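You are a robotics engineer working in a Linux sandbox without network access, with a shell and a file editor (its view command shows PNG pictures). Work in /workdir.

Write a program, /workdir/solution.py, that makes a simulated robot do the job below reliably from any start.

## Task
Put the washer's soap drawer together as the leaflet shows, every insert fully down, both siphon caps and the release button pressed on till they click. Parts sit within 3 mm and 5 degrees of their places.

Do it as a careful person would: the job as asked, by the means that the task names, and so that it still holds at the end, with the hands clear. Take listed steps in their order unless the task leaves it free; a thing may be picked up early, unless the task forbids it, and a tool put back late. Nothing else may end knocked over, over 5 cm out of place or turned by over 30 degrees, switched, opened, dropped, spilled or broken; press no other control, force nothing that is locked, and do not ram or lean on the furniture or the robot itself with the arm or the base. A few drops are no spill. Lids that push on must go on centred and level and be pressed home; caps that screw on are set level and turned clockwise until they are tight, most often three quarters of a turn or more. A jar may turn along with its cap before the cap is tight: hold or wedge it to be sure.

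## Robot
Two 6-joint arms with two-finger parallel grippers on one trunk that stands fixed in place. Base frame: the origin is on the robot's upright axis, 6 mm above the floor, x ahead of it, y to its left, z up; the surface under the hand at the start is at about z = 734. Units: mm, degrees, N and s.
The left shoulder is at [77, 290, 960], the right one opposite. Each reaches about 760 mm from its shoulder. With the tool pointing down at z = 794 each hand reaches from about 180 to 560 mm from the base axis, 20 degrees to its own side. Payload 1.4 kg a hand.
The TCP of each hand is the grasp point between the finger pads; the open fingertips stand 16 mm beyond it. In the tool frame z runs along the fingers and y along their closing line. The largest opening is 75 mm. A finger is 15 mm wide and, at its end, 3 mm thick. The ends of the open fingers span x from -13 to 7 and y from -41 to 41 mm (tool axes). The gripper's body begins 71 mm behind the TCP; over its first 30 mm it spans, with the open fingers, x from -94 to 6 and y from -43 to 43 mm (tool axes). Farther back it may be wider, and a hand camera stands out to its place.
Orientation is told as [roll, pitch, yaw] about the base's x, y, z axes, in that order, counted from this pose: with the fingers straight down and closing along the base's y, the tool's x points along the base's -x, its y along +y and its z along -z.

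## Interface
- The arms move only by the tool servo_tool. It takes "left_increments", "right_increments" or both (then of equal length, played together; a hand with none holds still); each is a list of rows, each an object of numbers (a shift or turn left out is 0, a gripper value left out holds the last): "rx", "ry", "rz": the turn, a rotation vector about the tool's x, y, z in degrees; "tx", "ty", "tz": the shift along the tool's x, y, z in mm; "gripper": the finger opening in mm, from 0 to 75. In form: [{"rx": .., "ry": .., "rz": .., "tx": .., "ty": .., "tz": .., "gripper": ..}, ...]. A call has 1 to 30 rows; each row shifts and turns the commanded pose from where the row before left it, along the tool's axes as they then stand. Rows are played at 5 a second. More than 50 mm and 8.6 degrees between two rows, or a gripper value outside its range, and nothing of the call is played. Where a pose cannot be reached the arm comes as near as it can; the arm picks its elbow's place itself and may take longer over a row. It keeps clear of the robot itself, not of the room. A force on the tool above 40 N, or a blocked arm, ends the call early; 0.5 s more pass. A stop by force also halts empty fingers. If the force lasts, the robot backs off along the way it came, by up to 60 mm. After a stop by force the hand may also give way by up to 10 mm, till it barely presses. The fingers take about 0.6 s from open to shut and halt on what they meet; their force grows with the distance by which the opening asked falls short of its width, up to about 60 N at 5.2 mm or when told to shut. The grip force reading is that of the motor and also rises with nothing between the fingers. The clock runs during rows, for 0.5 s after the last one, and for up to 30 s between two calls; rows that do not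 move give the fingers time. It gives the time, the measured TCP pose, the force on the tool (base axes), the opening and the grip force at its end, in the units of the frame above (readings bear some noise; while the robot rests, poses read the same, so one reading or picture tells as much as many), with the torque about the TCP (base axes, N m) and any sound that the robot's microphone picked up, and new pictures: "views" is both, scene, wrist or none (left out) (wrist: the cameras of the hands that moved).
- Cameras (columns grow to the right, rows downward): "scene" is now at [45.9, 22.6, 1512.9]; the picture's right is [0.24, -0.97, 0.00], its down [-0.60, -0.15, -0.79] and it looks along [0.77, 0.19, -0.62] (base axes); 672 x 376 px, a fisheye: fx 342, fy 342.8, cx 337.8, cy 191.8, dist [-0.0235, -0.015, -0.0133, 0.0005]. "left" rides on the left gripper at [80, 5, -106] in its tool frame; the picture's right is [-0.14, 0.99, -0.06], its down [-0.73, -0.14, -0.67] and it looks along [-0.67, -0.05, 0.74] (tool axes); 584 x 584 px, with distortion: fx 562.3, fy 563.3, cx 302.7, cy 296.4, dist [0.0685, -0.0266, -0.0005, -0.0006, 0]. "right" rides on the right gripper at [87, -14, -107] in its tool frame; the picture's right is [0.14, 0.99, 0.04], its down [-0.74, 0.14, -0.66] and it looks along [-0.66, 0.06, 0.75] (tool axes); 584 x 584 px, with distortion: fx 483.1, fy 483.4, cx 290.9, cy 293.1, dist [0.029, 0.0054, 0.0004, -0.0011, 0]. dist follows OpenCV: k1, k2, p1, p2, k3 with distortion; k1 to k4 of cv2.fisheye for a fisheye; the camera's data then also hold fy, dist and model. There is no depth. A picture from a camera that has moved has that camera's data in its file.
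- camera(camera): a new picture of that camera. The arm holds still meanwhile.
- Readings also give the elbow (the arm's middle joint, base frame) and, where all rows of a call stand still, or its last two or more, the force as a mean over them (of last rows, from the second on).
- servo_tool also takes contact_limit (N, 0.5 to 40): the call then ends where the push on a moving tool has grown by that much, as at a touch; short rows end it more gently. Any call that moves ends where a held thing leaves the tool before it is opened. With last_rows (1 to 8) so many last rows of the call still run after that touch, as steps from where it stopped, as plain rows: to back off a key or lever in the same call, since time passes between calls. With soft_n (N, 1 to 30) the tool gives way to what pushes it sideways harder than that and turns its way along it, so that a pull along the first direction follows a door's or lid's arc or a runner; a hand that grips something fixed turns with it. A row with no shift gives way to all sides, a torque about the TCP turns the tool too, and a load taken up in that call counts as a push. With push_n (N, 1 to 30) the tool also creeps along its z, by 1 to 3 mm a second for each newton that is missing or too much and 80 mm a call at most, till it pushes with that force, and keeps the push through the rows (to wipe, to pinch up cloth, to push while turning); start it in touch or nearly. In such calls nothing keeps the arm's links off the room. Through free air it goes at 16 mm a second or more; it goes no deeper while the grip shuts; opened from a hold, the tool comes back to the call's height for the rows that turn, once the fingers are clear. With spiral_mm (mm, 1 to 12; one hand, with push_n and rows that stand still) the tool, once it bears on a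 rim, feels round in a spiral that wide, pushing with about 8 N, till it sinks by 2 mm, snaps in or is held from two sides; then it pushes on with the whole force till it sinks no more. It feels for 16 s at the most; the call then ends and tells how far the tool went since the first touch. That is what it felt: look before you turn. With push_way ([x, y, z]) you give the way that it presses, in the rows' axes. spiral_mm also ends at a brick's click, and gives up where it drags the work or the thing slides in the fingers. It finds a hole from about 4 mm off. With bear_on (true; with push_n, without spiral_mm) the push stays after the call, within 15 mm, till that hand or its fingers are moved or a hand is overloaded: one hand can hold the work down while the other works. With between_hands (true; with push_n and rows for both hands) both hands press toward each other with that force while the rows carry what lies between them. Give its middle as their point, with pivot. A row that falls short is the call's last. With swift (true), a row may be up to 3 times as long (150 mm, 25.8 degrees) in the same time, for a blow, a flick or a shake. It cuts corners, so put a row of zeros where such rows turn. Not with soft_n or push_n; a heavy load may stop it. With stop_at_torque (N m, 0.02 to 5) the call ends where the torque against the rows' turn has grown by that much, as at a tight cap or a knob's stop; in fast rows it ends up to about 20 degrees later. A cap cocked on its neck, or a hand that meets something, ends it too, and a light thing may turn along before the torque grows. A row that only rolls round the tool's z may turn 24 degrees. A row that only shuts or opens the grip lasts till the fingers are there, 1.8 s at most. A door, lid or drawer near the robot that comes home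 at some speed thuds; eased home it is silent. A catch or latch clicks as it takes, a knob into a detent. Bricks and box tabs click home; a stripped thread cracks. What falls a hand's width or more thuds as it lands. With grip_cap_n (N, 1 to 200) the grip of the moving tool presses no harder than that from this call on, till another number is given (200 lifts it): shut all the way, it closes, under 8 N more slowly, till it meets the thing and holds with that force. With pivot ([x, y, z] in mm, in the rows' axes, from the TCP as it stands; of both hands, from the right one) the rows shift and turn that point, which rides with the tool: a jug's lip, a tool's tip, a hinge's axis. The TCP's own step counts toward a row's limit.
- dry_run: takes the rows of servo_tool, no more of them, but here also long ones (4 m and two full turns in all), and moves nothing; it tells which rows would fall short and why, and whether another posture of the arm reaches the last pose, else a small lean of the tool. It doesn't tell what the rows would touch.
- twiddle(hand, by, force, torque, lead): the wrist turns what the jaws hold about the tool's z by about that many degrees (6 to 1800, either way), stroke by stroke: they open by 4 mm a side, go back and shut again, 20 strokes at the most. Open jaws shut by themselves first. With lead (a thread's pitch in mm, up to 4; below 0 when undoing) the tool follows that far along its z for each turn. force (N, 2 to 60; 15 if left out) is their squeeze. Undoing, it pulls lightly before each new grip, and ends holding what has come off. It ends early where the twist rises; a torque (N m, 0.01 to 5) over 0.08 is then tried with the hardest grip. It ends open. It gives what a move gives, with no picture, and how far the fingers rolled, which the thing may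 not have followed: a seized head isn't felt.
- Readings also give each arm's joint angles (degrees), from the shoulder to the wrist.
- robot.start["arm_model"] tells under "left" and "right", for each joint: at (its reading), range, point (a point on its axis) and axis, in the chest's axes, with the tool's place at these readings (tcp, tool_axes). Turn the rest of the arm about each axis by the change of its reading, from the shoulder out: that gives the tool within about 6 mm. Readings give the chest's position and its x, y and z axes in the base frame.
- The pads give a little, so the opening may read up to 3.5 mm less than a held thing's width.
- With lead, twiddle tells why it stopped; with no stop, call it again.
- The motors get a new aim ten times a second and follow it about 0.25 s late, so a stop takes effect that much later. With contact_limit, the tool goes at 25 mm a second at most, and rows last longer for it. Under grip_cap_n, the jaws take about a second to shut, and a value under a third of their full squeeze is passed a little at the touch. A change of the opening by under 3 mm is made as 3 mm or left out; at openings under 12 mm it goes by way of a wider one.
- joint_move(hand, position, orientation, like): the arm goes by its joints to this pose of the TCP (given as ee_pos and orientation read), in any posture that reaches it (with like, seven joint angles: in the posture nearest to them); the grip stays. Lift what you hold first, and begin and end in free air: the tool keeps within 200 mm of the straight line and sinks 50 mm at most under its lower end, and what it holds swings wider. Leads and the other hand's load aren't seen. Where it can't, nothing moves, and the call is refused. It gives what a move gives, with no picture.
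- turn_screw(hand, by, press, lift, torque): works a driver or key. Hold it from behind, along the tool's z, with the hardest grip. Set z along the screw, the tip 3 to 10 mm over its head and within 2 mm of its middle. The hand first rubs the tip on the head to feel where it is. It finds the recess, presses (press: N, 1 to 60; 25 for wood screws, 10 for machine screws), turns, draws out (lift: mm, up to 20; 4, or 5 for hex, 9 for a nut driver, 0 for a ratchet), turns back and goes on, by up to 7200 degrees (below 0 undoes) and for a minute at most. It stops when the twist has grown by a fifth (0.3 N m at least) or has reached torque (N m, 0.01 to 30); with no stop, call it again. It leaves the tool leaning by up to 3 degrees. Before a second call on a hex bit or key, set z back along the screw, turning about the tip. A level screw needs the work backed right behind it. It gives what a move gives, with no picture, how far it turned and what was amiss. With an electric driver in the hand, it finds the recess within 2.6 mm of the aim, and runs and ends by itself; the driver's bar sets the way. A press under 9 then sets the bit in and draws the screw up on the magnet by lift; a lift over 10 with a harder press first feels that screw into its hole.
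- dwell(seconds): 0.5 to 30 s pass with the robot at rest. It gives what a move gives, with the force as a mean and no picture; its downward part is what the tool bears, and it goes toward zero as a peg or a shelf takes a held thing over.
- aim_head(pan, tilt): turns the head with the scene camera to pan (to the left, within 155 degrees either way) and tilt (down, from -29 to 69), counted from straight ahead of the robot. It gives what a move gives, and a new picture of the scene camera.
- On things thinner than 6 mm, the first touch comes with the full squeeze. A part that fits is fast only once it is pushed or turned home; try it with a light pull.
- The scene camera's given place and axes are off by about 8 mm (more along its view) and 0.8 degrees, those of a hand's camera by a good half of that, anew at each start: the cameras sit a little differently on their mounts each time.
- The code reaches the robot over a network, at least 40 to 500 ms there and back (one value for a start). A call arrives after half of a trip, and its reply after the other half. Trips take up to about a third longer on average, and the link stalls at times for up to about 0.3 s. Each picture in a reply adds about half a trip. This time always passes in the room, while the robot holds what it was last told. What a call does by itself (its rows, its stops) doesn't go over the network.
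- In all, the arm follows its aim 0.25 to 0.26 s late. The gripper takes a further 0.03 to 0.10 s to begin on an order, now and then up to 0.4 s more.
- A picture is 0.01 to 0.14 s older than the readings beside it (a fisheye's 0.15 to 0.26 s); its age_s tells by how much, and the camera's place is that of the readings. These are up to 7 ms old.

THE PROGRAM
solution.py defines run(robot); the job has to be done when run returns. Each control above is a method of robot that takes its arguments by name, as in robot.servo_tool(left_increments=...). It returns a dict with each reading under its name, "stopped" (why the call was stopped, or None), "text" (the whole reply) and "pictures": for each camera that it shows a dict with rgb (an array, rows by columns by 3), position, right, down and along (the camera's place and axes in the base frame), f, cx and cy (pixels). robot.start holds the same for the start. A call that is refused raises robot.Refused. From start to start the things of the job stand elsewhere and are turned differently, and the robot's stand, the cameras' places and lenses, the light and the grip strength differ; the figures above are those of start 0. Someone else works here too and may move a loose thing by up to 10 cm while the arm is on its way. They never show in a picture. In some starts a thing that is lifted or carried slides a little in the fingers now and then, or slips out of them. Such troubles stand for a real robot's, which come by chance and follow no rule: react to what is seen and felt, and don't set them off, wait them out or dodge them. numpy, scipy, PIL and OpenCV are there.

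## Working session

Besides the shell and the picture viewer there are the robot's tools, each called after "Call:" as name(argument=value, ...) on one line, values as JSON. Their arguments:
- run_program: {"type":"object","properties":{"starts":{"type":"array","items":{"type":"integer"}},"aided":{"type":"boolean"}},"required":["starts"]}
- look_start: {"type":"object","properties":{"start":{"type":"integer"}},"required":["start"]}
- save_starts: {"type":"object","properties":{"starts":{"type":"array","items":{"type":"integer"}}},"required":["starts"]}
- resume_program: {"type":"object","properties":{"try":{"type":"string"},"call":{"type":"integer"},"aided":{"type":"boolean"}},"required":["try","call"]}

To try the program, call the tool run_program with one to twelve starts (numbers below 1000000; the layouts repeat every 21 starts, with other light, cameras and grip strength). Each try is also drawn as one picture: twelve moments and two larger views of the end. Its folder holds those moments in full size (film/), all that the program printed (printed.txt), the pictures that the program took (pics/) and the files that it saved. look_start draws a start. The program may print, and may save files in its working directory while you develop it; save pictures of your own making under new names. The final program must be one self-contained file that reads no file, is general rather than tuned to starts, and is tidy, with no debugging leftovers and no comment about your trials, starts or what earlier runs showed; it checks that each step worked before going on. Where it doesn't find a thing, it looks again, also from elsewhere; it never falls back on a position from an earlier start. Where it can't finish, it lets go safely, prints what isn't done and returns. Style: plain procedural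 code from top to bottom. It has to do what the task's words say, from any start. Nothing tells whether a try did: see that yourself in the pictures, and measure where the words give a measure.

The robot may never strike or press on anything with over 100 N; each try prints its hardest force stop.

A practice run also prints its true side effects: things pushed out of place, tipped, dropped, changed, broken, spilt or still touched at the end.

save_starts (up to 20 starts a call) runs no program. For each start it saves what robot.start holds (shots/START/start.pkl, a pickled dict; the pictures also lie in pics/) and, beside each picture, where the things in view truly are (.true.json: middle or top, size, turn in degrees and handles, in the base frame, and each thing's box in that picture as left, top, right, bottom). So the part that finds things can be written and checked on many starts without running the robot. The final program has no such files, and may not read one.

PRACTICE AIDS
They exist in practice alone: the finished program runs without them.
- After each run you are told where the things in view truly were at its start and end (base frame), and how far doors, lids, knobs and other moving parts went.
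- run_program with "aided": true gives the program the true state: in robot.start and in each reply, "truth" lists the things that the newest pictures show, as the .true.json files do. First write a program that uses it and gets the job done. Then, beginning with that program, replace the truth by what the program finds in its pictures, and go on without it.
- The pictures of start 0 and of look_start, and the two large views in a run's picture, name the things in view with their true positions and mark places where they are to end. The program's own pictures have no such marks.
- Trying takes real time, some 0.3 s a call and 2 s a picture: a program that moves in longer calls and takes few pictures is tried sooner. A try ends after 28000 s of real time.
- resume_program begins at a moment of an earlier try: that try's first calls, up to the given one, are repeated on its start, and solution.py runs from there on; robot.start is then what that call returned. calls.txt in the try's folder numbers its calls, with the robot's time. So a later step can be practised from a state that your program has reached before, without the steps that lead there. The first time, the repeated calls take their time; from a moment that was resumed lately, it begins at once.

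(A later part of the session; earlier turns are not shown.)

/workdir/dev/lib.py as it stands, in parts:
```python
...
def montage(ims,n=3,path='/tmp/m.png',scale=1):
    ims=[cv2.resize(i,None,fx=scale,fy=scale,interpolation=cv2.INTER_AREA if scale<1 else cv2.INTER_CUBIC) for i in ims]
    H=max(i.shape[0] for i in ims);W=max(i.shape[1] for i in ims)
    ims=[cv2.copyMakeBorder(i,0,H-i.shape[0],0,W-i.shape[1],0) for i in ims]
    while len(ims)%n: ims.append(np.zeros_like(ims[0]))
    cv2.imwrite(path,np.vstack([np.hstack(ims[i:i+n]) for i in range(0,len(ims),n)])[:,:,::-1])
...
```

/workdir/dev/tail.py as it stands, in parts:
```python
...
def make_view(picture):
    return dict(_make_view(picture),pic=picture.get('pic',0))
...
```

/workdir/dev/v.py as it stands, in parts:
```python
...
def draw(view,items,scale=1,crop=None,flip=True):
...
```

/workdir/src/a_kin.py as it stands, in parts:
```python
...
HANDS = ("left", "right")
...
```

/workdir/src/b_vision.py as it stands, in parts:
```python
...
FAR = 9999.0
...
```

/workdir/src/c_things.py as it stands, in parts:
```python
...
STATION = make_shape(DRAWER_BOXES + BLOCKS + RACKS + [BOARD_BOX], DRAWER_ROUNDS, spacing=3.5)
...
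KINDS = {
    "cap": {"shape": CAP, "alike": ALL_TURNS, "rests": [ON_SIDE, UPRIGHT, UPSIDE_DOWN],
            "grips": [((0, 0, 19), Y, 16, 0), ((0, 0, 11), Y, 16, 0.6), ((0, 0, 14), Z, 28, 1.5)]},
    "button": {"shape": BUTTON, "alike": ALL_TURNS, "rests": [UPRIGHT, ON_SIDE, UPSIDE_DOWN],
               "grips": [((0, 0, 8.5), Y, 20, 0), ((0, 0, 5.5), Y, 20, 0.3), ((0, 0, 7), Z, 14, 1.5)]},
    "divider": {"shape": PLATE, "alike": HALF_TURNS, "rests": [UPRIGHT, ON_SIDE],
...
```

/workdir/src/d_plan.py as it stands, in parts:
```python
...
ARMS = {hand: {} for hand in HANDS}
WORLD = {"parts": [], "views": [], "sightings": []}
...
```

```bash
cd /workdir && cat src/e_arm.py src/f_look.py
```

```text
# ---------------------------------------------------------------------------
# Moving. The joints are springs with dry friction, so each is commanded
# a little beyond where it should stop; that lead is learnt along the way.
# ---------------------------------------------------------------------------
STIFFNESS = np.radians([80.0, 80.0, 80.0, 10.0, 10.0, 10.0])
FIRST_LEADS = np.array([[-0.3, -1.6, -1.0, -0.5, -0.75, -0.8], [0.35, 1.2, 0.6, 0.65, 0.8, 0.8]])
# An arm's errors: joint offsets, sag of the joints under load, the camera's mount, the arm's base.
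ERROR_SPREADS = np.array([2, 2, 2, 3, 3, 3] + [0.1, 0.15, 0.15, 1, 1, 0.5] + [4] * 3 + [0.4] * 3 + [2] * 3 + [0.4] * 3)


class Trouble(Exception):
    """A step did not go as planned."""


def weight_torques(hand, q):
    """Roughly the torques (N m) that hold the arm up."""
    def energy(angles):
        elbow = 264 * np.cos(np.radians(angles[1]))
        wrist = elbow + (turn(Y * (angles[1] + angles[2] - 90)) @ (245, 0, 60))[2]
        return 0.00981 * (0.9 * apply(forward(hand, angles), (-40, 0, -100))[2] + wrist + 1.5 * elbow)
    return (np.array([energy(q + step) for step in np.eye(6) * 0.01]) - energy(q)) / np.radians(0.01)


def true_tool(hand, q, errors=None, torques=None):
    """Where the tool really is when the joints read q."""
    errors = ARMS[hand]["errors"] if errors is None else errors
    torques = weight_torques(hand, q) if torques is None else torques
    return nudged(forward(hand, q + errors[:6] - errors[6:12] * torques), errors[18:], np.array([60, 300 * SIDE[hand], 960]))


def tool_now(hand):
    return true_tool(hand, ARMS[hand]["q"])


def joints_for(hand, tool):
    """The joint readings at which the tool really has this pose, or None."""
    q = inverse(hand, tool) - ARMS[hand]["offsets"]
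    for _ in range(3):
        if np.isfinite(q).all():
            q = q + inverse(hand, tool) - inverse(hand, true_tool(hand, q))
    return q if (q > JOINT_LOW + 1).all() and (q < JOINT_HIGH - 1).all() and q[2] > 20 else None


def balls_at(hand, q):
    return arm_balls(hand, q + ARMS[hand]["offsets"], ARMS[hand]["gap"])


def other_hand(hand):
    return HANDS[hand == "left"]


def note_readings(reply):
    for hand in HANDS:
        if hand + "_ee_pos" in reply:
            q = inverse(hand, read_pose(reply, hand))
            ARMS[hand].update(gap=reply[hand + "_finger_gap"], force=np.array(reply[hand + "_ft_force"]))
            if np.isfinite(q).all():
                ARMS[hand]["q"] = q


def jump(robot, hand, tool):
    """A free move by the joints, which also makes the commanded pose known."""
    angles = Rotation.from_matrix(tool[:3, :3] @ DOWN).as_euler("xyz", degrees=True)
    note_readings(robot.joint_move(hand=hand, position=tool[:3, 3].tolist(), orientation=angles.tolist()))
    ARMS[hand].update(aim=inverse(hand, tool), astray=False)


def play(robot, hand, aims, gap=None):
    """Command one set of joint angles after the other. Tells whether anything clicked."""
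    arm, rows, clicked = ARMS[hand], [], False
    for aim in np.clip(aims, JOINT_LOW, JOINT_HIGH):
        whole = inv(forward(hand, arm["aim"])) @ forward(hand, aim)
        count = int(max(norm(whole[:3, 3]) / 47, norm(turn_vector(whole)) / 8.3)) + 1
        tools = [forward(hand, q) for q in np.linspace(arm["aim"], aim, count + 1)]
        for change in (inv(a) @ b for a, b in zip(tools, tools[1:])):
            rows.append(dict(zip(("tx", "ty", "tz", "rx", "ry", "rz"), np.r_[change[:3, 3], turn_vector(change)].tolist())))
        arm["aim"] = aim
    if gap is not None:
        rows[0]["gripper"] = float(np.clip(gap, 0, WIDE_OPEN))
    for first in range(0, len(rows), 30):
        reply = robot.servo_tool(**{hand + "_increments": rows[first:first + 30]})
        note_readings(reply)
        clicked = clicked or "click" in reply["text"].lower()
        if reply["stopped"]:
            arm.update(aim=arm["q"], astray=True)
            raise Trouble(f"the {hand} arm was stopped: {reply['stopped']}")
    return clicked


def lead_for(hand, change, least=0.15):
    """The commands' lead that moves joints the way of the change and leaves the others at rest."""
    down, up = ARMS[hand]["leads"]
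    return (up + down) / 2 + (up - down) / 2 * np.sign(change) * (np.abs(change) > least)


def relax(robot, hand, gap=None, rows=2):
    """Take the tension out of the joints, and set the fingers."""
    return play(robot, hand, [ARMS[hand]["q"] + lead_for(hand, np.zeros(6))] * rows, gap)


def follow(robot, hand, path, stride=35.0, gap=None, learn=True):
    """Go through the joint angles of a path, the tool by about the stride (mm) a row."""
    arm = ARMS[hand]
    corners, aims = [arm["q"]] + list(path), []
    for start, end in zip(corners, corners[1:]):
        sweep = jacobian(hand, (start + end) / 2) @ (end - start)
        count = int(max(norm(sweep[:3]) / stride, norm(sweep[3:]) / min(7.5, stride / 2))) + 1
        aims += list(np.linspace(start, end, count + 1)[1 if aims else 0:] + lead_for(hand, end - start))
    play(robot, hand, aims + aims[-1:] * 2, gap)
    if learn:
        for joint in np.flatnonzero(np.abs(corners[-1] - corners[-2]) > 1):
            way = int(corners[-1][joint] > corners[-2][joint])
            surprise = arm["aim"][joint] - arm["q"][joint] - arm["leads"][way, joint]
            arm["leads"][way, joint] += 0.3 * np.clip(surprise, -0.7, 0.7)


def go_straight(robot, hand, goal, stride=10.0, learn=False):
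    start = tool_now(hand)
    step = difference(goal, start, start[:3, 3])
    shares = np.linspace(0, 1, int(norm(step[:3]) / 25) + 2)[1:]
    path = [joints_for(hand, nudged(start, step * share, start[:3, 3])) for share in shares]
    if path[-1] is None:
        raise Trouble(f"the {hand} hand cannot reach its goal")
    follow(robot, hand, [q for q in path if q is not None], stride, learn=learn)


def correction(hand, goal, point, height_tolerance):
    """How far a point of the tool is from its place in the goal pose, and the joint changes that mend it.
    The large joints move in jerks, so small misses are left to the wrist."""
    q, here = ARMS[hand]["q"], tool_now(hand)
    miss = difference(goal, here, apply(here, point))
    slopes = jacobian(hand, q)
    slopes[:3] += np.cross(np.radians(slopes[3:].T), here[:3, :3] @ point).T
    whole = np.linalg.lstsq(slopes, miss, rcond=1e-3)[0]
    used = np.array([abs(whole[0]) > 0.25, True, abs(whole[2]) > 40 / q[2], True, True, True])
    used[1] = used[2] or abs(miss[2]) > height_tolerance
    weights = np.array([1, 1, 1 if used[1] else 0.01, 0.05, 0.05, 0.6])
    change = np.zeros(6)
    change[used] = np.linalg.lstsq(slopes[:, used] * weights[:, None], miss * weights, rcond=None)[0]
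    return miss, change


def settle(robot, hand, goal, point=PINCH, tolerance=1.0, height_tolerance=1.5, tries=8):
    """Nudge the joints till a point of the tool is at its place in the goal pose. Gives what is left to go."""
    arm, boost = ARMS[hand], np.zeros((2, 6))
    miss, change = correction(hand, goal, point, height_tolerance)
    for _ in range(tries):
        if norm(miss[:2]) < tolerance and abs(miss[2]) < height_tolerance and abs(miss[5]) < tolerance:
            break
        before, way = arm["q"], np.sign(change) * (np.abs(change) > (0.1, 0.1, 0.1, 0.1, 0.12, 0.3))
        sides = (way > 0).astype(int), np.arange(6)
        play(robot, hand, [before + np.abs(way) * change + lead_for(hand, way) + way * boost[sides]] * 2)
        boost[sides] += 0.7 * np.clip(way * (before + change - arm["q"]), -0.3, 0.5)
        miss, change = correction(hand, goal, point, height_tolerance)
    return miss


def raised(hand, q, height):
    """Joint angles with the tool so much higher, leaning outwards as far as the wrist needs it."""
    tool, across = forward(hand, q), turn(Z * q[0]) @ Y
    for lean in range(0, 60, 4):
        high = inverse(hand, nudged(tool, np.r_[height * Z, -lean * across], tool[:3, 3]))
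        if (high > np.minimum(q, JOINT_LOW + 3) - 0.1).all() and (high < np.maximum(q, JOINT_HIGH - 3) + 0.1).all() \
                and high[2] > min(q[2] - 1, 30):
            return high
    return q - (0, height / 8, 0, 0, 0, 0)


def path_room(hand, path, obstacles):
    """The least free space of an arm along a path of joint angles."""
    poses = np.vstack([np.linspace(a, b, int(np.abs((b - a) * (2, 2, 2, 1, 1, 0.6)).max() / 3) + 2)
                       for a, b in zip(path, path[1:])])
    balls = np.vstack([balls_at(hand, q) for q in poses])
    other = balls_at(other_hand(hand), ARMS[other_hand(hand)]["q"])
    return clearances(balls, obstacles + [(GROUND, WORLD["board"])]).min(), ball_gap(balls, other)


def parked(hand):
    return inverse(hand, pose((270, 450 * SIDE[hand], 980), DOWN))


def travel(robot, hand, goal, gap=None):
    """Go to these joint angles over all that stands in the way; the other arm makes room if it must."""
    if goal is None:
        raise Trouble(f"the {hand} hand cannot reach its goal")
    start, obstacles, choices = ARMS[hand]["q"], obstacles_besides(), []
    wanted = min(18, path_room(hand, [start] * 2, obstacles)[0] - 3, path_room(hand, [goal] * 2, obstacles)[0] - 3)
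    for height, drawn_in in ((30, 0), (70, 0), (100, 0), (140, 0), (100, 25), (180, 0), (150, 45)):
        ends = [raised(hand, q, max(WORLD["board"][2, 3] + height - (balls_at(hand, q) @ (0, 0, 1, -1)).min(), 0))
                for q in (start, goal)]
        over = [ends[0], (ends[0] + ends[1]) / 2 + drawn_in * np.array([0, -1, 1, 0, 0, 0]), ends[1]]
        path = [start] + over + [goal]
        room, apart = path_room(hand, path, obstacles)
        choices.append((min(room - wanted, path_room(hand, over, obstacles)[0] - 18), apart, path))
        if choices[-1][0] >= 0:
            break
    margin, apart, path = max(choices, key=lambda choice: choice[0])
    if margin < -15:
        raise Trouble(f"there is no free way for the {hand} hand")
    if apart < 30 and norm(goal - parked(hand)) > 1:
        travel(robot, other_hand(hand), parked(other_hand(hand)))
    follow(robot, hand, [q for before, q in zip(path, path[1:]) if np.abs(q - before).max() > 0.01] or [goal], gap=gap)


def rise(robot, hand, height, stride=10.0):
    """Lift the tool straight up."""
    q = ARMS[hand]["q"]
    follow(robot, hand, [raised(hand, q, h) for h in np.linspace(0, height, int(height / 25) + 2)[1:]], stride, learn=False)


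# ---------------------------------------------------------------------------
# Looking, and learning the arms' and cameras' errors from the drawer
# ---------------------------------------------------------------------------
GAZE = unit((-0.48, 0, 0.88))


def finger_edges(gap):
    """The sharp edges of both fingers as a shape in the tool frame."""
    shape = {"boxes": np.zeros((0, 6)), "rounds": np.zeros((0, 5))}
    lines = [(np.add(ends, (0, gap / 2, 0)) * (1, side, 1), count) for side in (1, -1) for *ends, count in (
        ((-8.1, 0, 15), (-46.6, 1.98, -30), 40), ((6, 3.23, 15), (6, 6.95, -6), 14), ((6, 0, 16), (-3, 0, 16), 6),
        ((6, 8.34, -12), (6, 20.05, -40), 20), ((6, -0.44, 15), (6, 2.79, -40), 20))]
    shape["points"] = np.vstack([np.linspace(*ends, count + 2)[1:-1] for ends, count in lines])
    shape["tangents"] = np.vstack([np.tile(unit(ends[1] - ends[0]), (count, 1)) for ends, count in lines])
    return shape


def hand_blocks(gap):
    """Eight-cornered blocks that make up the fingers and the body of a hand, in its tool frame."""
    levels = np.r_[np.arange(16, -40, -4), -48, -68]
    backs = np.interp(-levels, (-16, 33, 48), (-7.5, -50, -95))
    thicknesses = np.interp(-levels, (-16, 6, 20, 48), (3.2, 7, 13, 27))
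    slices = np.array([[(x, gap / 2 + y, z) for x in (back, 6) for y in (0, thickness)]
                       for z, back, thickness in zip(levels, backs, thicknesses)])
    finger = np.concatenate([slices[:-1], slices[1:]], 1)
    return np.vstack([finger, finger * (1, -1, 1), [[(x, y, z) for x in (-95, -12) for y in (-52, 52) for z in (-54, -95)]]])


def mask_arms(view, own=None):
    """Note where the arms hide the scene in a view."""
    cube = np.array([(x, y, z) for x in (-1, 1) for y in (-1, 1) for z in (-1, 1)])
    blocks = []
    for hand in HANDS:
        blocks += list(apply(tool_now(hand), hand_blocks(ARMS[hand]["gap"])))
        if hand != own:
            blocks += [ball[:3] + cube * ball[3] for ball in balls_at(hand, ARMS[hand]["q"]) if ball[3] > 20]
    local = apply(inv(view["pose"]), blocks)
    nearest = norm(local, axis=-1).min(1)
    hidden = np.full(view["range"].shape, FAR, np.float32)
    for index in np.argsort(-nearest):
        if local[index, :, 2].min() > 10:
            cv2.fillConvexPoly(hidden, cv2.convexHull(project(view, blocks[index]).astype(np.int32)), nearest[index])
    view["range"] = np.minimum(view["range"], cv2.erode(hidden, np.ones((7, 7), np.uint8)))


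def hand_view(robot, hand):
    view = make_view(robot.camera(camera=hand)["pictures"][hand])
    view.update(camera=hand, q=ARMS[hand]["q"], gap=ARMS[hand]["gap"], pose=tool_now(hand) @ ARMS[hand]["mount"])
    mask_arms(view, hand)
    return view


def view_joints(hand, target, azimuths, distance, elevation=58, lowest=95, avoid=None):
    """Joint angles from which a hand's camera sees the target about as wished, and how far they miss the wish."""
    tools, costs = [], []
    for azimuth in range(0, 360, 15):
        askew = np.abs((azimuth - np.array(azimuths) + 180) % 360 - 180).min()
        for slope in range(26, 90, 8):
            rotation = turn(Z * azimuth) @ turn(Y * (slope - 61)) @ DOWN
            for away in distance + np.arange(0, 300, 25):
                tools.append(pose(target - rotation @ (ARMS[hand]["mount"][:3, 3] + GAZE * away), rotation))
                costs.append((askew / 25) ** 2 + ((slope - elevation) / 16) ** 2 + ((away - distance) / 70) ** 2)
    costs = np.array(costs) + posture_cost(hand, np.array(tools))
    for index in np.argsort(costs)[:np.isfinite(costs).sum()]:
        balls = arm_balls(hand, inverse(hand, tools[index]))
        if ((balls @ (0, 0, 1, -1)).min() > WORLD["board"][2, 3] + lowest
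                and (avoid is None or ball_gap(balls, avoid) > 45) and clearances(balls, obstacles_besides()).min() > 25):
            return joints_for(hand, tools[index]), costs[index]
    return None, np.inf


def look_at(robot, hand, target, azimuths, distance, elevation=58, lowest=95):
    travel(robot, hand, view_joints(hand, target, azimuths, distance, elevation, lowest)[0], WIDE_OPEN)
    return hand_view(robot, hand)


def search_about(view, shape, place, radius, roll):
    """Fit a shape whose pose is known within about the radius (mm) and the roll (degrees)."""
    right, down, along = view["pose"][:3, :3].T
    seen = apply(place, shape["points"])
    seen = seen[in_sight(view, seen)]
    pivot = seen.mean(0) if len(seen) else place[:3, 3]
    pixel = norm(pivot - view["pose"][:3, 3]) / view["focal"][0]
    shifts, guesses = shift_grid(radius, 2.5 * pixel, right, down), [(9.0, place)]
    for angle in np.linspace(-roll, roll, 2 * int(roll / 1.5) + 1):
        for depth in np.arange(-int(radius / 16), int(radius / 16) + 1) * 8:
            guess = nudged(place, np.r_[along * depth, along * angle], pivot)
            scores = score_shifts(view, shape, guess, shifts, 4, 300)
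            guesses.append((scores.max(), shifted(guess, shifts[scores.argmax()])))
    guesses.sort(key=lambda guess: -guess[0])
    belief = trust([radius / 2] * 3 + [max(roll / 2, 0.7)] * 3)
    fits = [fit_edges([view], shape, guess, belief, (6, 4, 3, 2, 1.5), expected=place, pivot=pivot) for _, guess in guesses[:5]]
    return max(fits, key=lambda fit: fit["score"])


def find_station(view):
    """The drawer on its board in a view of the head: the best fit over all places and turns within reach."""
    shifts, guesses = shift_grid(330, 9), []
    for yaw in range(-126, -50, 4):
        guess = pose((470, -40, 750), turn(Z * yaw))
        scores = score_shifts(view, STATION, guess, shifts, 5, 260)
        guesses.append((scores.max(), shifted(guess, shifts[scores.argmax()])))
    guesses.sort(key=lambda guess: -guess[0])
    fits = [fit_edges([view], STATION, guess, trust([20, 20, 15, 1, 1, 5]), (5, 4, 3, 2, 2, 1.5)) for _, guess in guesses[:6]]
    return max(fits, key=lambda fit: fit["score"])


def find_leaflet(view):
    shifts, guesses = shift_grid(220, 5), []
    for yaw in range(-30, 31, 3):
        guess = WORLD["board"] @ pose((80, 230, -BOARD_THICKNESS), turn(Z * yaw) @ turn(X * -LEAFLET_LEAN))
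        scores = score_shifts(view, LEAFLET, guess, shifts, 4)
        guesses.append((scores.max(), shifted(guess, shifts[scores.argmax()])))
    guesses.sort(key=lambda guess: -guess[0])
    fits = [fit_edges([view], LEAFLET, guess, trust([10, 10, 0.5, 1, 4, 3])) for _, guess in guesses[:4]]
    return max(fits, key=lambda fit: fit["score"])


def fit_fingers(hand, views):
    """Find the camera's true place on the hand from the fingers in its pictures."""
    arm, shape = ARMS[hand], finger_edges(views[0]["gap"])
    views = [dict(view, pose=arm["given mount"], maps={}, range=np.full_like(view["range"], FAR)) for view in views]
    right, down, along = arm["given mount"][:3, :3].T
    shifts = np.vstack([shift_grid(15, 0.6, right, down) + along * depth for depth in np.arange(-14, 15, 2)])
    scores = sum(score_shifts(view, shape, np.eye(4), shifts, 3, 70) for view in views[:2])
    fit = fit_edges(views, shape, pose(shifts[scores.argmax()]), trust(ERROR_SPREADS[12:18]), expected=np.eye(4))
    if fit["score"] > 0.5:
        arm["fingers"] = {"mount": inv(fit["pose"]) @ arm["given mount"], "pivot": fit["pivot"],
                          "weights": root_information(fit, [0.2] * 3 + [0.2] * 3)}
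        arm["mount"] = arm["fingers"]["mount"]


def root_information(fit, floor):
    """Weights for the misses of a fitted pose, which is never better than the floor (mm and degrees)."""
    spread = inv(fit["information"] + 1e-4 * np.eye(6)) + np.diag(np.square(floor))
    return np.linalg.cholesky(inv((spread + spread.T) / 2)).T


def mount_with(hand, errors):
    given = ARMS[hand]["given mount"]
    return nudged(given, errors[12:18], given[:3, 3])


def calibration_misses(values, hand):
    """Weighted misses of what a hand's camera saw, for the drawer's place (four values) and the arm's errors."""
    drawer, errors = pose(values[:3], turn(Z * values[3])), values[4:]
    mount, misses = mount_with(hand, errors), [errors / ERROR_SPREADS]
    if "fingers" in ARMS[hand]:
        seen = ARMS[hand]["fingers"]
        misses.append(seen["weights"] @ difference(mount, seen["mount"], seen["pivot"]))
    for seen in WORLD["sightings"]:
        if seen["hand"] == hand:
            place = true_tool(hand, seen["q"], errors, seen["torques"]) @ mount @ seen["drawer"]
            misses.append(seen["weights"] @ difference(place, drawer, seen["pivot"]))
    return np.concatenate(misses)


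def calibrate():
    """Find the drawer's true pose and both arms' errors from all sightings so far."""
    values = np.concatenate([WORLD["station"]] + [ARMS[hand]["errors"] for hand in HANDS])
    own = {"left": np.arange(28), "right": np.r_[:4, 28:52]}
    for _ in range(2):
        information, pull = np.zeros((52, 52)), np.zeros(52)
        information[:4, :4] = np.diag(1 / np.square([12, 12, 12, 1.0]))
        pull[:4] = information[:4, :4] @ (WORLD["station by head"] - values[:4])
        for hand, some in own.items():
            misses = calibration_misses(values[some], hand)
            slopes = np.array([calibration_misses(values[some] + step, hand) - misses for step in np.eye(28) * 0.01]) / 0.01
            information[np.ix_(some, some)] += slopes @ slopes.T
            pull[some] -= slopes @ misses
        values = values + np.linalg.solve(information, pull)
    drawer = pose(values[:3], turn(Z * values[3]))
    WORLD.update(station=values[:4], leaflet=drawer @ inv(WORLD["board"]) @ WORLD["leaflet"], board=drawer, drawer=drawer)
    for hand, some in own.items():
        errors = values[some[4:]]
        sag = errors[6:12] * weight_torques(hand, np.array([0, 50, 65, 55, 0, 0]))
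        ARMS[hand].update(errors=errors, offsets=errors[:6] - sag, mount=mount_with(hand, errors))


def head_view(robot, pan=-8):
    """A view of the head with both arms out of the way, and the fit of the drawer in it."""
    view = make_view(robot.aim_head(pan=pan, tilt=54)["pictures"]["scene"])
    view["camera"] = "scene"
    mask_arms(view)
    return view, find_station(view)


def get_bearings(robot):
    """Park the arms and find the drawer and the leaflet with the head."""
    note_readings(robot.start)
    for hand in HANDS:
        view = dict(make_view(robot.start["pictures"][hand]), gap=ARMS[hand]["gap"])
        mount = inv(read_pose(robot.start, hand)) @ view["pose"]
        ARMS[hand].update({"given mount": mount}, mount=mount, errors=np.zeros(24), offsets=np.zeros(6),
                          leads=FIRST_LEADS.copy(), held=None)
        fit_fingers(hand, [view])
        jump(robot, hand, forward(hand, parked(hand)))
    for pan in (-8, 15, -30):
        view, fit = head_view(robot, pan)
        if fit["score"] > 0.35:
            station = np.r_[fit["pose"][:3, 3], np.degrees(np.arctan2(fit["pose"][1, 0], fit["pose"][0, 0]))]
            WORLD.update({"station by head": station}, station=station, board=fit["pose"], drawer=fit["pose"])
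            WORLD["leaflet"] = find_leaflet(view)["pose"]
            WORLD["views"] = [dict(view, board=inv(view["pose"]) @ fit["pose"])]
            calibrate()
            return
    raise Trouble("the drawer is not to be seen")


# Views over the whole board: hand, target in the drawer's frame, azimuth, distance, elevation.
TOUR = [("right", (10, 0), 20, 360, 55), ("right", (0, 30), 90, 300, 55), ("right", (0, 100), 50, 330, 75),
        ("right", (50, 10), -40, 270, 62), ("right", (260, 100), -20, 360, 60), ("right", (270, -60), -30, 360, 65),
        ("right", (220, 0), 100, 360, 45),
        ("left", (-30, 0), -30, 360, 55), ("left", (-60, 20), -95, 290, 62), ("left", (-210, 30), -85, 360, 50),
        ("left", (-250, 50), -10, 360, 58), ("left", (-260, 30), 75, 340, 55)]


def survey(robot):
    """Look over the board with both hands, and calibrate them on the way."""
    for hand in HANDS:
        views = []
        for _, target, azimuth, distance, elevation in (stop for stop in TOUR if stop[0] == hand):
            known = sum(seen["hand"] == hand for seen in WORLD["sightings"])
            view = look_at(robot, hand, apply(WORLD["board"], (*target, 25)), [azimuth], distance, elevation, 95 if known else 130)
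            fit = search_about(view, STATION, WORLD["board"], *((60, 9), (24, 3), (12, 1.5))[min(known, 2)])
            views.append(view)
            log("tour", hand, target, round(fit["score"], 2), fit["count"], difference(fit["pose"], WORLD["board"], fit["pivot"]))
            if fit["score"] > 0.5 and fit["count"] > 120:
                WORLD["sightings"].append({"hand": hand, "q": view["q"], "torques": weight_torques(hand, view["q"]),
                                           "drawer": inv(view["pose"]) @ fit["pose"], "pivot": fit["pivot"],
                                           "weights": root_information(fit, [0.7] * 3 + [0.15] * 3)})
                calibrate()
        if sum(seen["hand"] == hand for seen in WORLD["sightings"]) < 2:
            raise Trouble(f"the {hand} hand's camera does not find the drawer")
        fit_fingers(hand, views)
        WORLD["views"] += views
        travel(robot, hand, parked(hand))
    calibrate()
    for view in WORLD["views"]:
        hand = view["camera"]
        view["pose"] = true_tool(hand, view["q"]) @ ARMS[hand]["mount"] if hand in HANDS else WORLD["board"] @ inv(view["board"])
```

```bash
cd /workdir && cat dev/tail.py dev/x_survey.py dev/lib.py dev/v.py dev/p1.py survey.py; ls runs; cat runs/011_start105/log.txt; ls runs/011_start105 runs/011_start105/pics; cat runs/011_start110/printed.txt | tail; cat runs/011_start110/log.txt
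```

```text
import pickle,time,faulthandler,traceback,zlib
np.set_printoptions(precision=1,suppress=True,linewidth=200)
RESUME=None;DEV={'calls':0,'pics':0,'t':0,'replies':[],'kept':[],'wait':0}
def log(*a):
    print('%d/%d'%(DEV['calls'],DEV['pics']),*[round(float(x),2) if isinstance(x,(float,np.floating)) else x for x in a],file=DEV['log'],flush=True)
def slim(x):
    if isinstance(x,dict) and 'gx' in x:
        return {k:(('z',zlib.compress(v.tobytes()),v.shape) if k=='range' else v) for k,v in x.items() if k not in('gx','gy','rgb','maps','tints','likeness')}
    if isinstance(x,(list,tuple)): return type(x)(slim(y) for y in x)
    return x
def keep(tag,*a):
    DEV['kept'].append(pickle.loads(pickle.dumps((tag,DEV['calls'])+tuple(slim(x) for x in a))))
def checkpoint(tag):
    log('checkpoint',tag)
    pickle.dump((tag,ARMS,{k:slim(v) for k,v in WORLD.items()}),open('state_%04d.pkl'%DEV['calls'],'wb'))
_make_view=make_view
def make_view(picture):
    return dict(_make_view(picture),pic=picture.get('pic',0))
class Proxy:
    def __init__(s,r): s.r=r;s.start=r.start;s.Refused=r.Refused
    def __getattr__(s,name):
        def call(**kw):
            faulthandler.dump_traceback_later(400,exit=True,file=DEV['log'])
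            if DEV['calls']>3500 or time.time()-DEV['t0']>3600: raise SystemError('budget')
            t=time.time();DEV['calls']+=1;r=getattr(s.r,name)(**kw);DEV['wait']+=time.time()-t
            for p in r.get('pictures',{}).values(): DEV['pics']+=1;p['pic']=DEV['pics']
            DEV['t']=r.get('time_s',DEV['t'])
            DEV['replies'].append((name,{h:ARMS[h].get('aim') for h in HANDS},[k for k in kw],{k:v for k,v in r.items() if k not in('pictures',)}))
            snd=[l for l in r.get('text','').splitlines() if 'sound' in l.lower() or 'heard' in l.lower()]
            if r.get('stopped') or snd: log('!!',r.get('stopped'),snd)
            return r
        return call
_run=run
def run(robot):
    DEV.update(log=open('log.txt','w'),t0=time.time())
    faulthandler.dump_traceback_later(400,exit=True,file=DEV['log'])
    try:
        if RESUME:
            tag,a,w=pickle.loads(RESUME);w['views']=[];WORLD.update(w)
            for h in HANDS: ARMS[h].update(a[h])
            resume(Proxy(robot),tag)
        else: _run(Proxy(robot))
    except Exception: print(traceback.format_exc()[-900:])
    finally:
        faulthandler.cancel_dump_traceback_later()
        pickle.dump(DEV['replies'],open('replies.pkl','wb'));pickle.dump(DEV['kept'],open('kept.pkl','wb'))
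        print('calls %d pics %d sim %.0f real %.0f wait %.0f'%(DEV['calls'],DEV['pics'],DEV['t'],time.time()-DEV['t0'],DEV['wait']))
def run(robot):
    get_bearings(robot);survey(robot);checkpoint('surveyed')
    for h in HANDS: log(h,np.array2string(ARMS[h]['errors'],precision=2),ARMS[h]['leads'].ravel())
    print(WORLD['station'],apply(WORLD['drawer'],(11.5,0,24)))
    rng=np.random.default_rng(0)
    for h in HANDS[1:]:
      for k in range(NTEST):
        G=pose(apply(WORLD['drawer'],(rng.uniform(0,120),rng.uniform(-30,30),100)),turn(Z*rng.uniform(-30,90))@turn(Y*rng.uniform(-25,-10))@DOWN)
        travel(robot,h,joints_for(h,shifted(G,Z*30)));go_straight(robot,h,G)
        c=DEV['calls'];m0=correction(h,G,PINCH,1.5)[0];m=settle(robot,h,G,tolerance=0.7,tries=10);c=DEV['calls']-c
        G=shifted(G,-6*Z);go_straight(robot,h,G,3)
        log('settle',m0,c,m,correction(h,G,PINCH,1.5)[0])
NTEST=0
import numpy as np, cv2, pickle, json, glob
from scipy.spatial.transform import Rotation as Rot
np.set_printoptions(precision=2,suppress=True,linewidth=200)
def KK(p): return np.array([[p['f'],0,p['cx']],[0,p.get('fy',p['f']),p['cy']],[0,0,1.]])
def axes(p): return np.array([p['right'],p['down'],p['along']],float).T
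def rays(p,uv):
    uv=np.array(uv,float).reshape(-1,1,2)
    if p['model']=='fisheye': n=cv2.fisheye.undistortPoints(uv,KK(p),np.array(p['dist'],float))
    else: n=cv2.undistortPoints(uv,KK(p),np.array(p['dist'],float))
    d=np.c_[n.reshape(-1,2),np.ones(len(uv))]@axes(p).T
    return d/np.linalg.norm(d,axis=1)[:,None]
def onz(p,uv,z):
    d=rays(p,uv);o=np.array(p['position']);return o+d*((z-o[2])/d[:,2])[:,None]
def proj(p,X):
    c=(np.array(X,float).reshape(-1,3)-p['position'])@axes(p)
    f=cv2.fisheye.projectPoints if p['model']=='fisheye' else cv2.projectPoints
    return f(c.reshape(-1,1,3),np.zeros(3),np.zeros(3),KK(p),np.array(p['dist'],float))[0].reshape(-1,2)
def bright(rgb,g=0.6): return (255*(rgb/255.)**g).astype(np.uint8)
def montage(ims,n=3,path='/tmp/m.png',scale=1):
    ims=[cv2.resize(i,None,fx=scale,fy=scale,interpolation=cv2.INTER_AREA if scale<1 else cv2.INTER_CUBIC) for i in ims]
    H=max(i.shape[0] for i in ims);W=max(i.shape[1] for i in ims)
    ims=[cv2.copyMakeBorder(i,0,H-i.shape[0],0,W-i.shape[1],0) for i in ims]
    while len(ims)%n: ims.append(np.zeros_like(ims[0]))
    cv2.imwrite(path,np.vstack([np.hstack(ims[i:i+n]) for i in range(0,len(ims),n)])[:,:,::-1])
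def label(im,t):
    im=np.ascontiguousarray(im);cv2.putText(im,str(t),(5,22),0,0.7,(255,255,0),2);return im
import sys,os,time;sys.path.insert(0,'/workdir/dev')
from lib import *
for f in sorted(glob.glob('/workdir/src/*.py')): exec(compile(open(f).read(),f,'exec'))
def draw(view,items,scale=1,crop=None,flip=True):
    im=bright(np.clip(view['rgb'],0,255));im=cv2.resize(im,None,fx=scale,fy=scale,interpolation=cv2.INTER_CUBIC)
    allp=[]
    for k,(shape,place) in enumerate(items):
        own,_=outline(shape,apply(inv(place),view['pose'][:3,3]));P=apply(place,own);px=project(view,P);ok=in_sight(view,P)
        px=(px+.5)*scale-.5;allp.append(px)
        for p in px[ok]: cv2.circle(im,tuple((p*16).round().astype(int)),14 if scale>1 else 8,[(255,0,0),(0,255,0),(255,255,0),(255,0,255),(0,255,255)][k%5],-1,cv2.LINE_AA,4)
    if crop:
        c=np.clip((allp[0].min(0)+allp[0].max(0))/2-crop/2,0,np.array(im.shape[1::-1])-crop).astype(int);im=im[c[1]:c[1]+crop,c[0]:c[0]+crop]
    return np.ascontiguousarray(im[::-1,::-1] if flip and not view['fisheye'] else im)
def rectify(view,T,o,u,v,w,h,s=5,grid=10):
    a,b=np.meshgrid(np.arange(w*s)/s,np.arange(h*s)/s)
    uv=project(view,apply(T,np.array(o)+a[...,None]*u+b[...,None]*v)).astype(np.float32)
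    im=cv2.remap(view['raw'] if 'raw' in view else view['rgb'],uv,None,cv2.INTER_CUBIC).astype(float)
    im=np.clip((im-np.percentile(im,1))*255/(np.percentile(im,99.7)-np.percentile(im,1)),0,255).astype(np.uint8)
    im[::grid*s,::s]=(255,0,0);im[::s,::grid*s]=(255,0,0)
    return im
exec(open('/workdir/dev/v.py').read())
NAME={'cap':'blue siphon cap','button':'orange release button','divider':'grey divider','gate':'green liquid gate','grille':'blue grille','strainer':'yellow strainer','panel':'front panel'}
def tpose(t,kind):
    S=KINDS[kind]['shape'];R=turn(Z*t['yaw'])@turn(Y*(t['tilt'] if t['tilt']>80 else 0))
    return pose(t['centre'],R)@pose(-(S['points'].min(0)+S['points'].max(0))/2)
def tl(T): return '%+3.0f'%(np.degrees(np.arcsin(T[2,0])))
def setup(s):
    T=[t for c in ['scene','left','right'] for t in json.load(open(f'shots/{s}/pics/000_{c}.true.json'))['things']]
    T=list({tuple(t['centre']):t for t in T}.values());d=[t for t in T if t['name']=='soap drawer']
    if not d: return
    D=pose(d[0]['centre'],turn(Z*d[0]['yaw']))@pose((-11.5,0,-24));WORLD.update(drawer=D,board=D,leaflet=D@pose((100,230,-12),turn(X*-25)))
    WORLD['parts']=[{'kind':k,'pose':tpose(t,k)} for k in NAME for t in T if t['name']==NAME[k]]
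    st=pickle.load(open(f'shots/{s}/start.pkl','rb'))
    for h in HANDS: ARMS[h].update(offsets=np.zeros(6),mount=inv(read_pose(st,h))@make_view(st['pictures'][h])['pose'])
    return 1
if __name__=='__main__':
  for s in map(int,sys.argv[1:]):
    if not setup(s): continue
    print('==',s)
    for step in STEPS:
        ps=[p for p in WORLD['parts'] if p['kind']==step['kind'] and 'done' not in p]
        if not ps: continue
        p=ps[0];out=[];t=time.time()
        for k in range(5):
            m=plan_move(p,step)
            if m is None: out.append('NONE');break
            out.append('%s c%.1f w%d o%d %s>%s e%.0f'%(m['hand'][0],m['cost'],m['width'],m['opening'],tl(m['start']@m['grip']),tl(m['target']@m['grip']),inverse(m['hand'],m['target']@m['grip'])[2]))
            P=m['target']
            if not m['final']:
                zt=P[:3,2];zt=np.sign(zt[2])*Z if abs(zt[2])>.7 else unit(zt*(1,1,0));S=KINDS[p['kind']]['shape']
                P=resting(S,apply(P,S['points'].mean(0)),turn_onto(P[:3,2],zt)@P[:3,:3])
            p['pose']=P
            if m['final']:break
        p['done']=1;p['pose']=WORLD['drawer']@pose(step['seat']);print('  ',step['kind'],' | '.join(out),'%.1fs'%(time.time()-t))
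import json,glob,pickle,sys
for s in map(int,sys.argv[1:]):
    try: d=pickle.load(open(f'shots/{s}/start.pkl','rb'))
    except: continue
    T={}
    for c in ['scene','left','right']:
        for t in json.load(open(f'shots/{s}/pics/000_{c}.true.json'))['things']:
            T[(t['name'],tuple(t.get('centre',t.get('top',[]))))]=t
    print('==',s,d['head pan, tilt'],d['left_ee_pos'],d['right_ee_pos'])
    for k in sorted(T):
        t=dict(T[k]); t.pop('box',0); t.pop('size'); print('   ',*t.values())
002_start1
004_start0
005_start0
006_start0
007_start0
008_start21
009_start21
010_start1
010_start4
011_start105
011_start107
011_start108
011_start110
011_start111
011_start113
011_start115
011_start116
011_start120
011_start122
011_start124
011_start125
5/2 tour left (-30, 0) 0.64 1600 [-0.1 -5.3  7.7 -0.3  0.8  0.7]
7/3 tour left (-60, 20) 0.73 1668 [-0.7 -0.4 -0.7 -0.2 -0.   0.1]
9/4 tour left (-210, 30) 0.7 2011 [-4.7  1.3 -4.8  0.6  0.3 -0.3]
11/5 tour left (-250, 50) 0.6 692 [-0.8  0.5  0.5  0.   0.1 -0.3]
13/6 tour left (-260, 30) 0.56 377 [-0.1 -0.4  0.2  0.6  0.1 -0.4]
16/7 tour right (10, 0) 0.66 1711 [ 2.9  7.5  8.3  1.2 -1.3 -1.5]
18/8 tour right (0, 30) 0.64 2027 [-0.1 -2.  -1.9 -0.2  0.2  0. ]
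20/9 tour right (0, 100) 0.64 1583 [ 0.2  1.3 -0.6 -0.1 -0.2  0.2]
22/10 tour right (50, 10) 0.62 1481 [-1.6  1.8 -0.1  0.3 -0.1  0.2]
24/11 tour right (260, 100) 0.69 439 [-0.1 -3.7 -0.2 -0.3 -0.  -0.2]
26/12 tour right (270, -60) 0.66 603 [-2.4  1.5 -0.9  0.3  0.   0.1]
28/13 tour right (220, 0) 0.68 2138 [ 1.5 -1.2 -2.4 -0.2 -0.  -0.3]
29/13 checkpoint surveyed
29/13 left [-0.89 -0.06  0.   -0.54  0.21  0.16  0.    0.04  0.    0.03 -0.53  0.    3.93  0.76 -7.73  0.03  0.27  0.17 -0.47  0.38  0.15  0.11 -0.67 -0.04] [-0.2 -1.4 -0.6 -0.6 -0.6 -0.6  0.1  1.   0.9  0.4  0.7  0.7]
29/13 right [-1.03  0.03 -0.05  1.59  0.89  1.82  0.    0.03  0.05  0.55  0.88 -0.    4.36 -0.1  -4.48  0.27 -0.38  0.17  0.61  0.01 -0.4  -0.13 -0.59 -0.04] [-0.2 -1.2 -0.9 -0.5 -0.7 -0.7  0.2  1.2  0.5  0.7  0.7  0.8]
runs/011_start105:
calls.txt
film
film.png
kept.pkl
log.txt
pics
printed.txt
replies.pkl
solution.py
state_0029.pkl

runs/011_start105/pics:
000_left.json
000_left.png
000_right.json
000_right.png
000_scene.json
000_scene.png
003_scene.json
003_scene.png
006_left.json
006_left.png
009_left.json
009_left.png
011_left.json
011_left.png
014_left.json
014_left.png
017_left.json
017_left.png
021_right.json
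021_right.png
024_right.json
024_right.png
027_right.json
027_right.png
030_right.json
030_right.png
032_right.json
032_right.png
035_right.json
035_right.png
038_right.json
038_right.png
5/2 tour left (-30, 0) 0.61 1824 [ 12.3   5.7 -23.1  -0.5   2.    0.4]
7/3 tour left (-60, 20) 0.67 1649 [-1.7 -7.7  0.7  0.5  0.1 -0.5]
9/4 tour left (-210, 30) 0.63 1967 [-0.3  1.1 -0.8  0.4 -0.1 -0.1]
11/5 tour left (-250, 50) 0.6 1336 [-0.2 -0.9  1.1  0.1 -0.  -0.1]
13/6 tour left (-260, 30) 0.56 830 [ 0.3 -0.5 -1.8  0.1  0.3 -0.3]
16/7 tour right (10, 0) 0.66 1754 [-3.5  0.1 -5.9 -1.   0.9  2. ]
18/8 tour right (0, 30) 0.64 1644 [-0.8  0.7 -0.2 -0.5  0.   0.2]
20/9 tour right (0, 100) 0.64 1194 [ 0.9 -0.8  1.  -0.1 -0.2 -0. ]
22/10 tour right (50, 10) 0.63 1221 [-0.5  2.9  0.   0.3 -0.1  0.3]
24/11 tour right (260, 100) 0.7 256 [ 0.  -0.1  0.2 -0.4 -0.1  0.2]
26/12 tour right (270, -60) 0.67 537 [-1.3 -0.6 -0.5  0.   0.1 -0. ]
```

```bash
cd /workdir && cat runs/011_start110/printed.txt | head; ls runs/011_start110; dmesg 2>/dev/null | tail -5; cat > dev/load.py <<'E'
exec(open('/workdir/dev/v.py').read())
import zlib
def log(*a):
    if VERB: print(*[round(float(x),2) if isinstance(x,(float,np.floating)) else x for x in a])
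def keep(*a): pass
VERB=1
np.set_printoptions(precision=1,suppress=True,linewidth=200)
def picfiles(run):
    return sorted([f for f in glob.glob(run+'/pics/*.png') if '/000_' not in f],key=lambda f:int(os.path.basename(f).split('_')[0]))
def fat(run,s):
    f=picfiles(run)[s['pic']-1];p=json.load(open(f[:-3]+'json'))
    v=make_view(dict(position=[0,0,0],right=X,down=Y,along=Z,f=1,cx=0,cy=0,rgb=cv2.imread(f)[:,:,::-1].copy()))
    v.update({k:x for k,x in s.items() if k!='range'})
    v['range']=np.frombuffer(zlib.decompress(s['range'][1]),np.float32).reshape(s['range'][2]).copy();return v
def load(run,k=0):
    tag,a,w=pickle.load(open(sorted(glob.glob(run+'/state_*.pkl'))[k],'rb'))
    WORLD.clear();WORLD.update(w);WORLD['views']=[fat(run,s) for s in w['views']]
    for h in HANDS: ARMS[h].clear();ARMS[h].update(a[h])
    for k in KINDS.values(): k.pop('tables',0)
NAME={'cap':'blue siphon cap','button':'orange release button','divider':'grey divider','gate':'green liquid gate','grille':'blue grille','strainer':'yellow strainer','panel':'front panel'}
def truths(run):
    T={}
    for r in pickle.load(open(run+'/replies.pkl','rb')):
        for t in r[3].get('truth',[]) or []: T[(t['name'],tuple(np.round(np.array(t.get('centre',t.get('top')))/8)))]=t
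    return list(T.values())
E
cat > /tmp/a.py <<'E'
exec(open('/workdir/dev/load.py').read())
run='runs/011_start105';load(run)
for t in truths(run): print({k:v for k,v in t.items() if k!='box'})
ims=[]
for v in WORLD['views']:
    im=draw(v,[(STATION,WORLD['board'])],flip=False);m=v['range']<FAR;im[m]=(im[m]*0.6+np.array([80,0,80])).astype(np.uint8)
    ims.append(im if v['fisheye'] else np.ascontiguousarray(im[::-1,::-1]))
montage(ims[1:],4,scale=.8)
E
python /tmp/a.py
```

```text
calls.txt
film
film.png
log.txt
pics
printed.txt
solution.py
{'name': 'grey divider', 'centre': [515.0, 223.0, 776.0], 'size': [3.0, 54.0, 62.0], 'yaw': -86.0, 'tilt': 0, 'foot_top_z': [745.0, 807.0]}
{'name': 'green liquid gate', 'centre': [420.0, 195.0, 776.0], 'size': [3.0, 54.0, 62.0], 'yaw': -105.0, 'tilt': 0, 'foot_top_z': [745.0, 807.0]}
{'name': 'yellow strainer', 'centre': [394.0, -291.0, 776.0], 'size': [44.0, 54.0, 62.0], 'yaw': 13.0, 'tilt': 0, 'foot_top_z': [745.0, 807.0]}
{'name': 'blue grille', 'centre': [547.0, -324.0, 757.0], 'size': [101.0, 54.0, 23.0], 'yaw': 18.0, 'tilt': 0, 'foot_top_z': [745.0, 768.0]}
{'name': 'front panel', 'centre': [520.0, 337.0, 778.0], 'size': [21.0, 150.0, 66.0], 'yaw': 139.0, 'tilt': 0, 'foot_top_z': [745.0, 811.0]}
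{'name': 'blue siphon cap', 'centre': [489.0, 191.0, 753.0], 'size': [16.0, 16.0, 28.0], 'yaw': 123.0, 'tilt': 90, 'foot_top_z': [745.0, 761.0]}
{'name': 'blue siphon cap', 'centre': [555.0, -238.0, 753.0], 'size': [16.0, 16.0, 28.0], 'yaw': -161.0, 'tilt': 90, 'foot_top_z': [745.0, 761.0]}
{'name': 'orange release button', 'centre': [466.0, -212.0, 752.0], 'size': [20.0, 20.0, 14.0], 'yaw': -131.0, 'tilt': 0, 'foot_top_z': [745.0, 759.0]}
{'name': 'soap drawer', 'centre': [450.0, -14.0, 769.0], 'size': [257.0, 120.0, 48.0], 'yaw': -86.0, 'tilt': 0, 'foot_top_z': [745.0, 793.0]}
{'name': 'drawer work board', 'centre': [489.0, 0.0, 746.0], 'size': [700.0, 240.0, 26.0], 'yaw': -86.0, 'tilt': 0, 'foot_top_z': [733.0, 759.0]}
{'name': 'soap drawer leaflet', 'centre': [753.0, -112.0, 866.0], 'size': [420.0, 193.0, 265.0], 'yaw': -81.0, 'tilt': 0, 'foot_top_z': [733.0, 999.0]}
```

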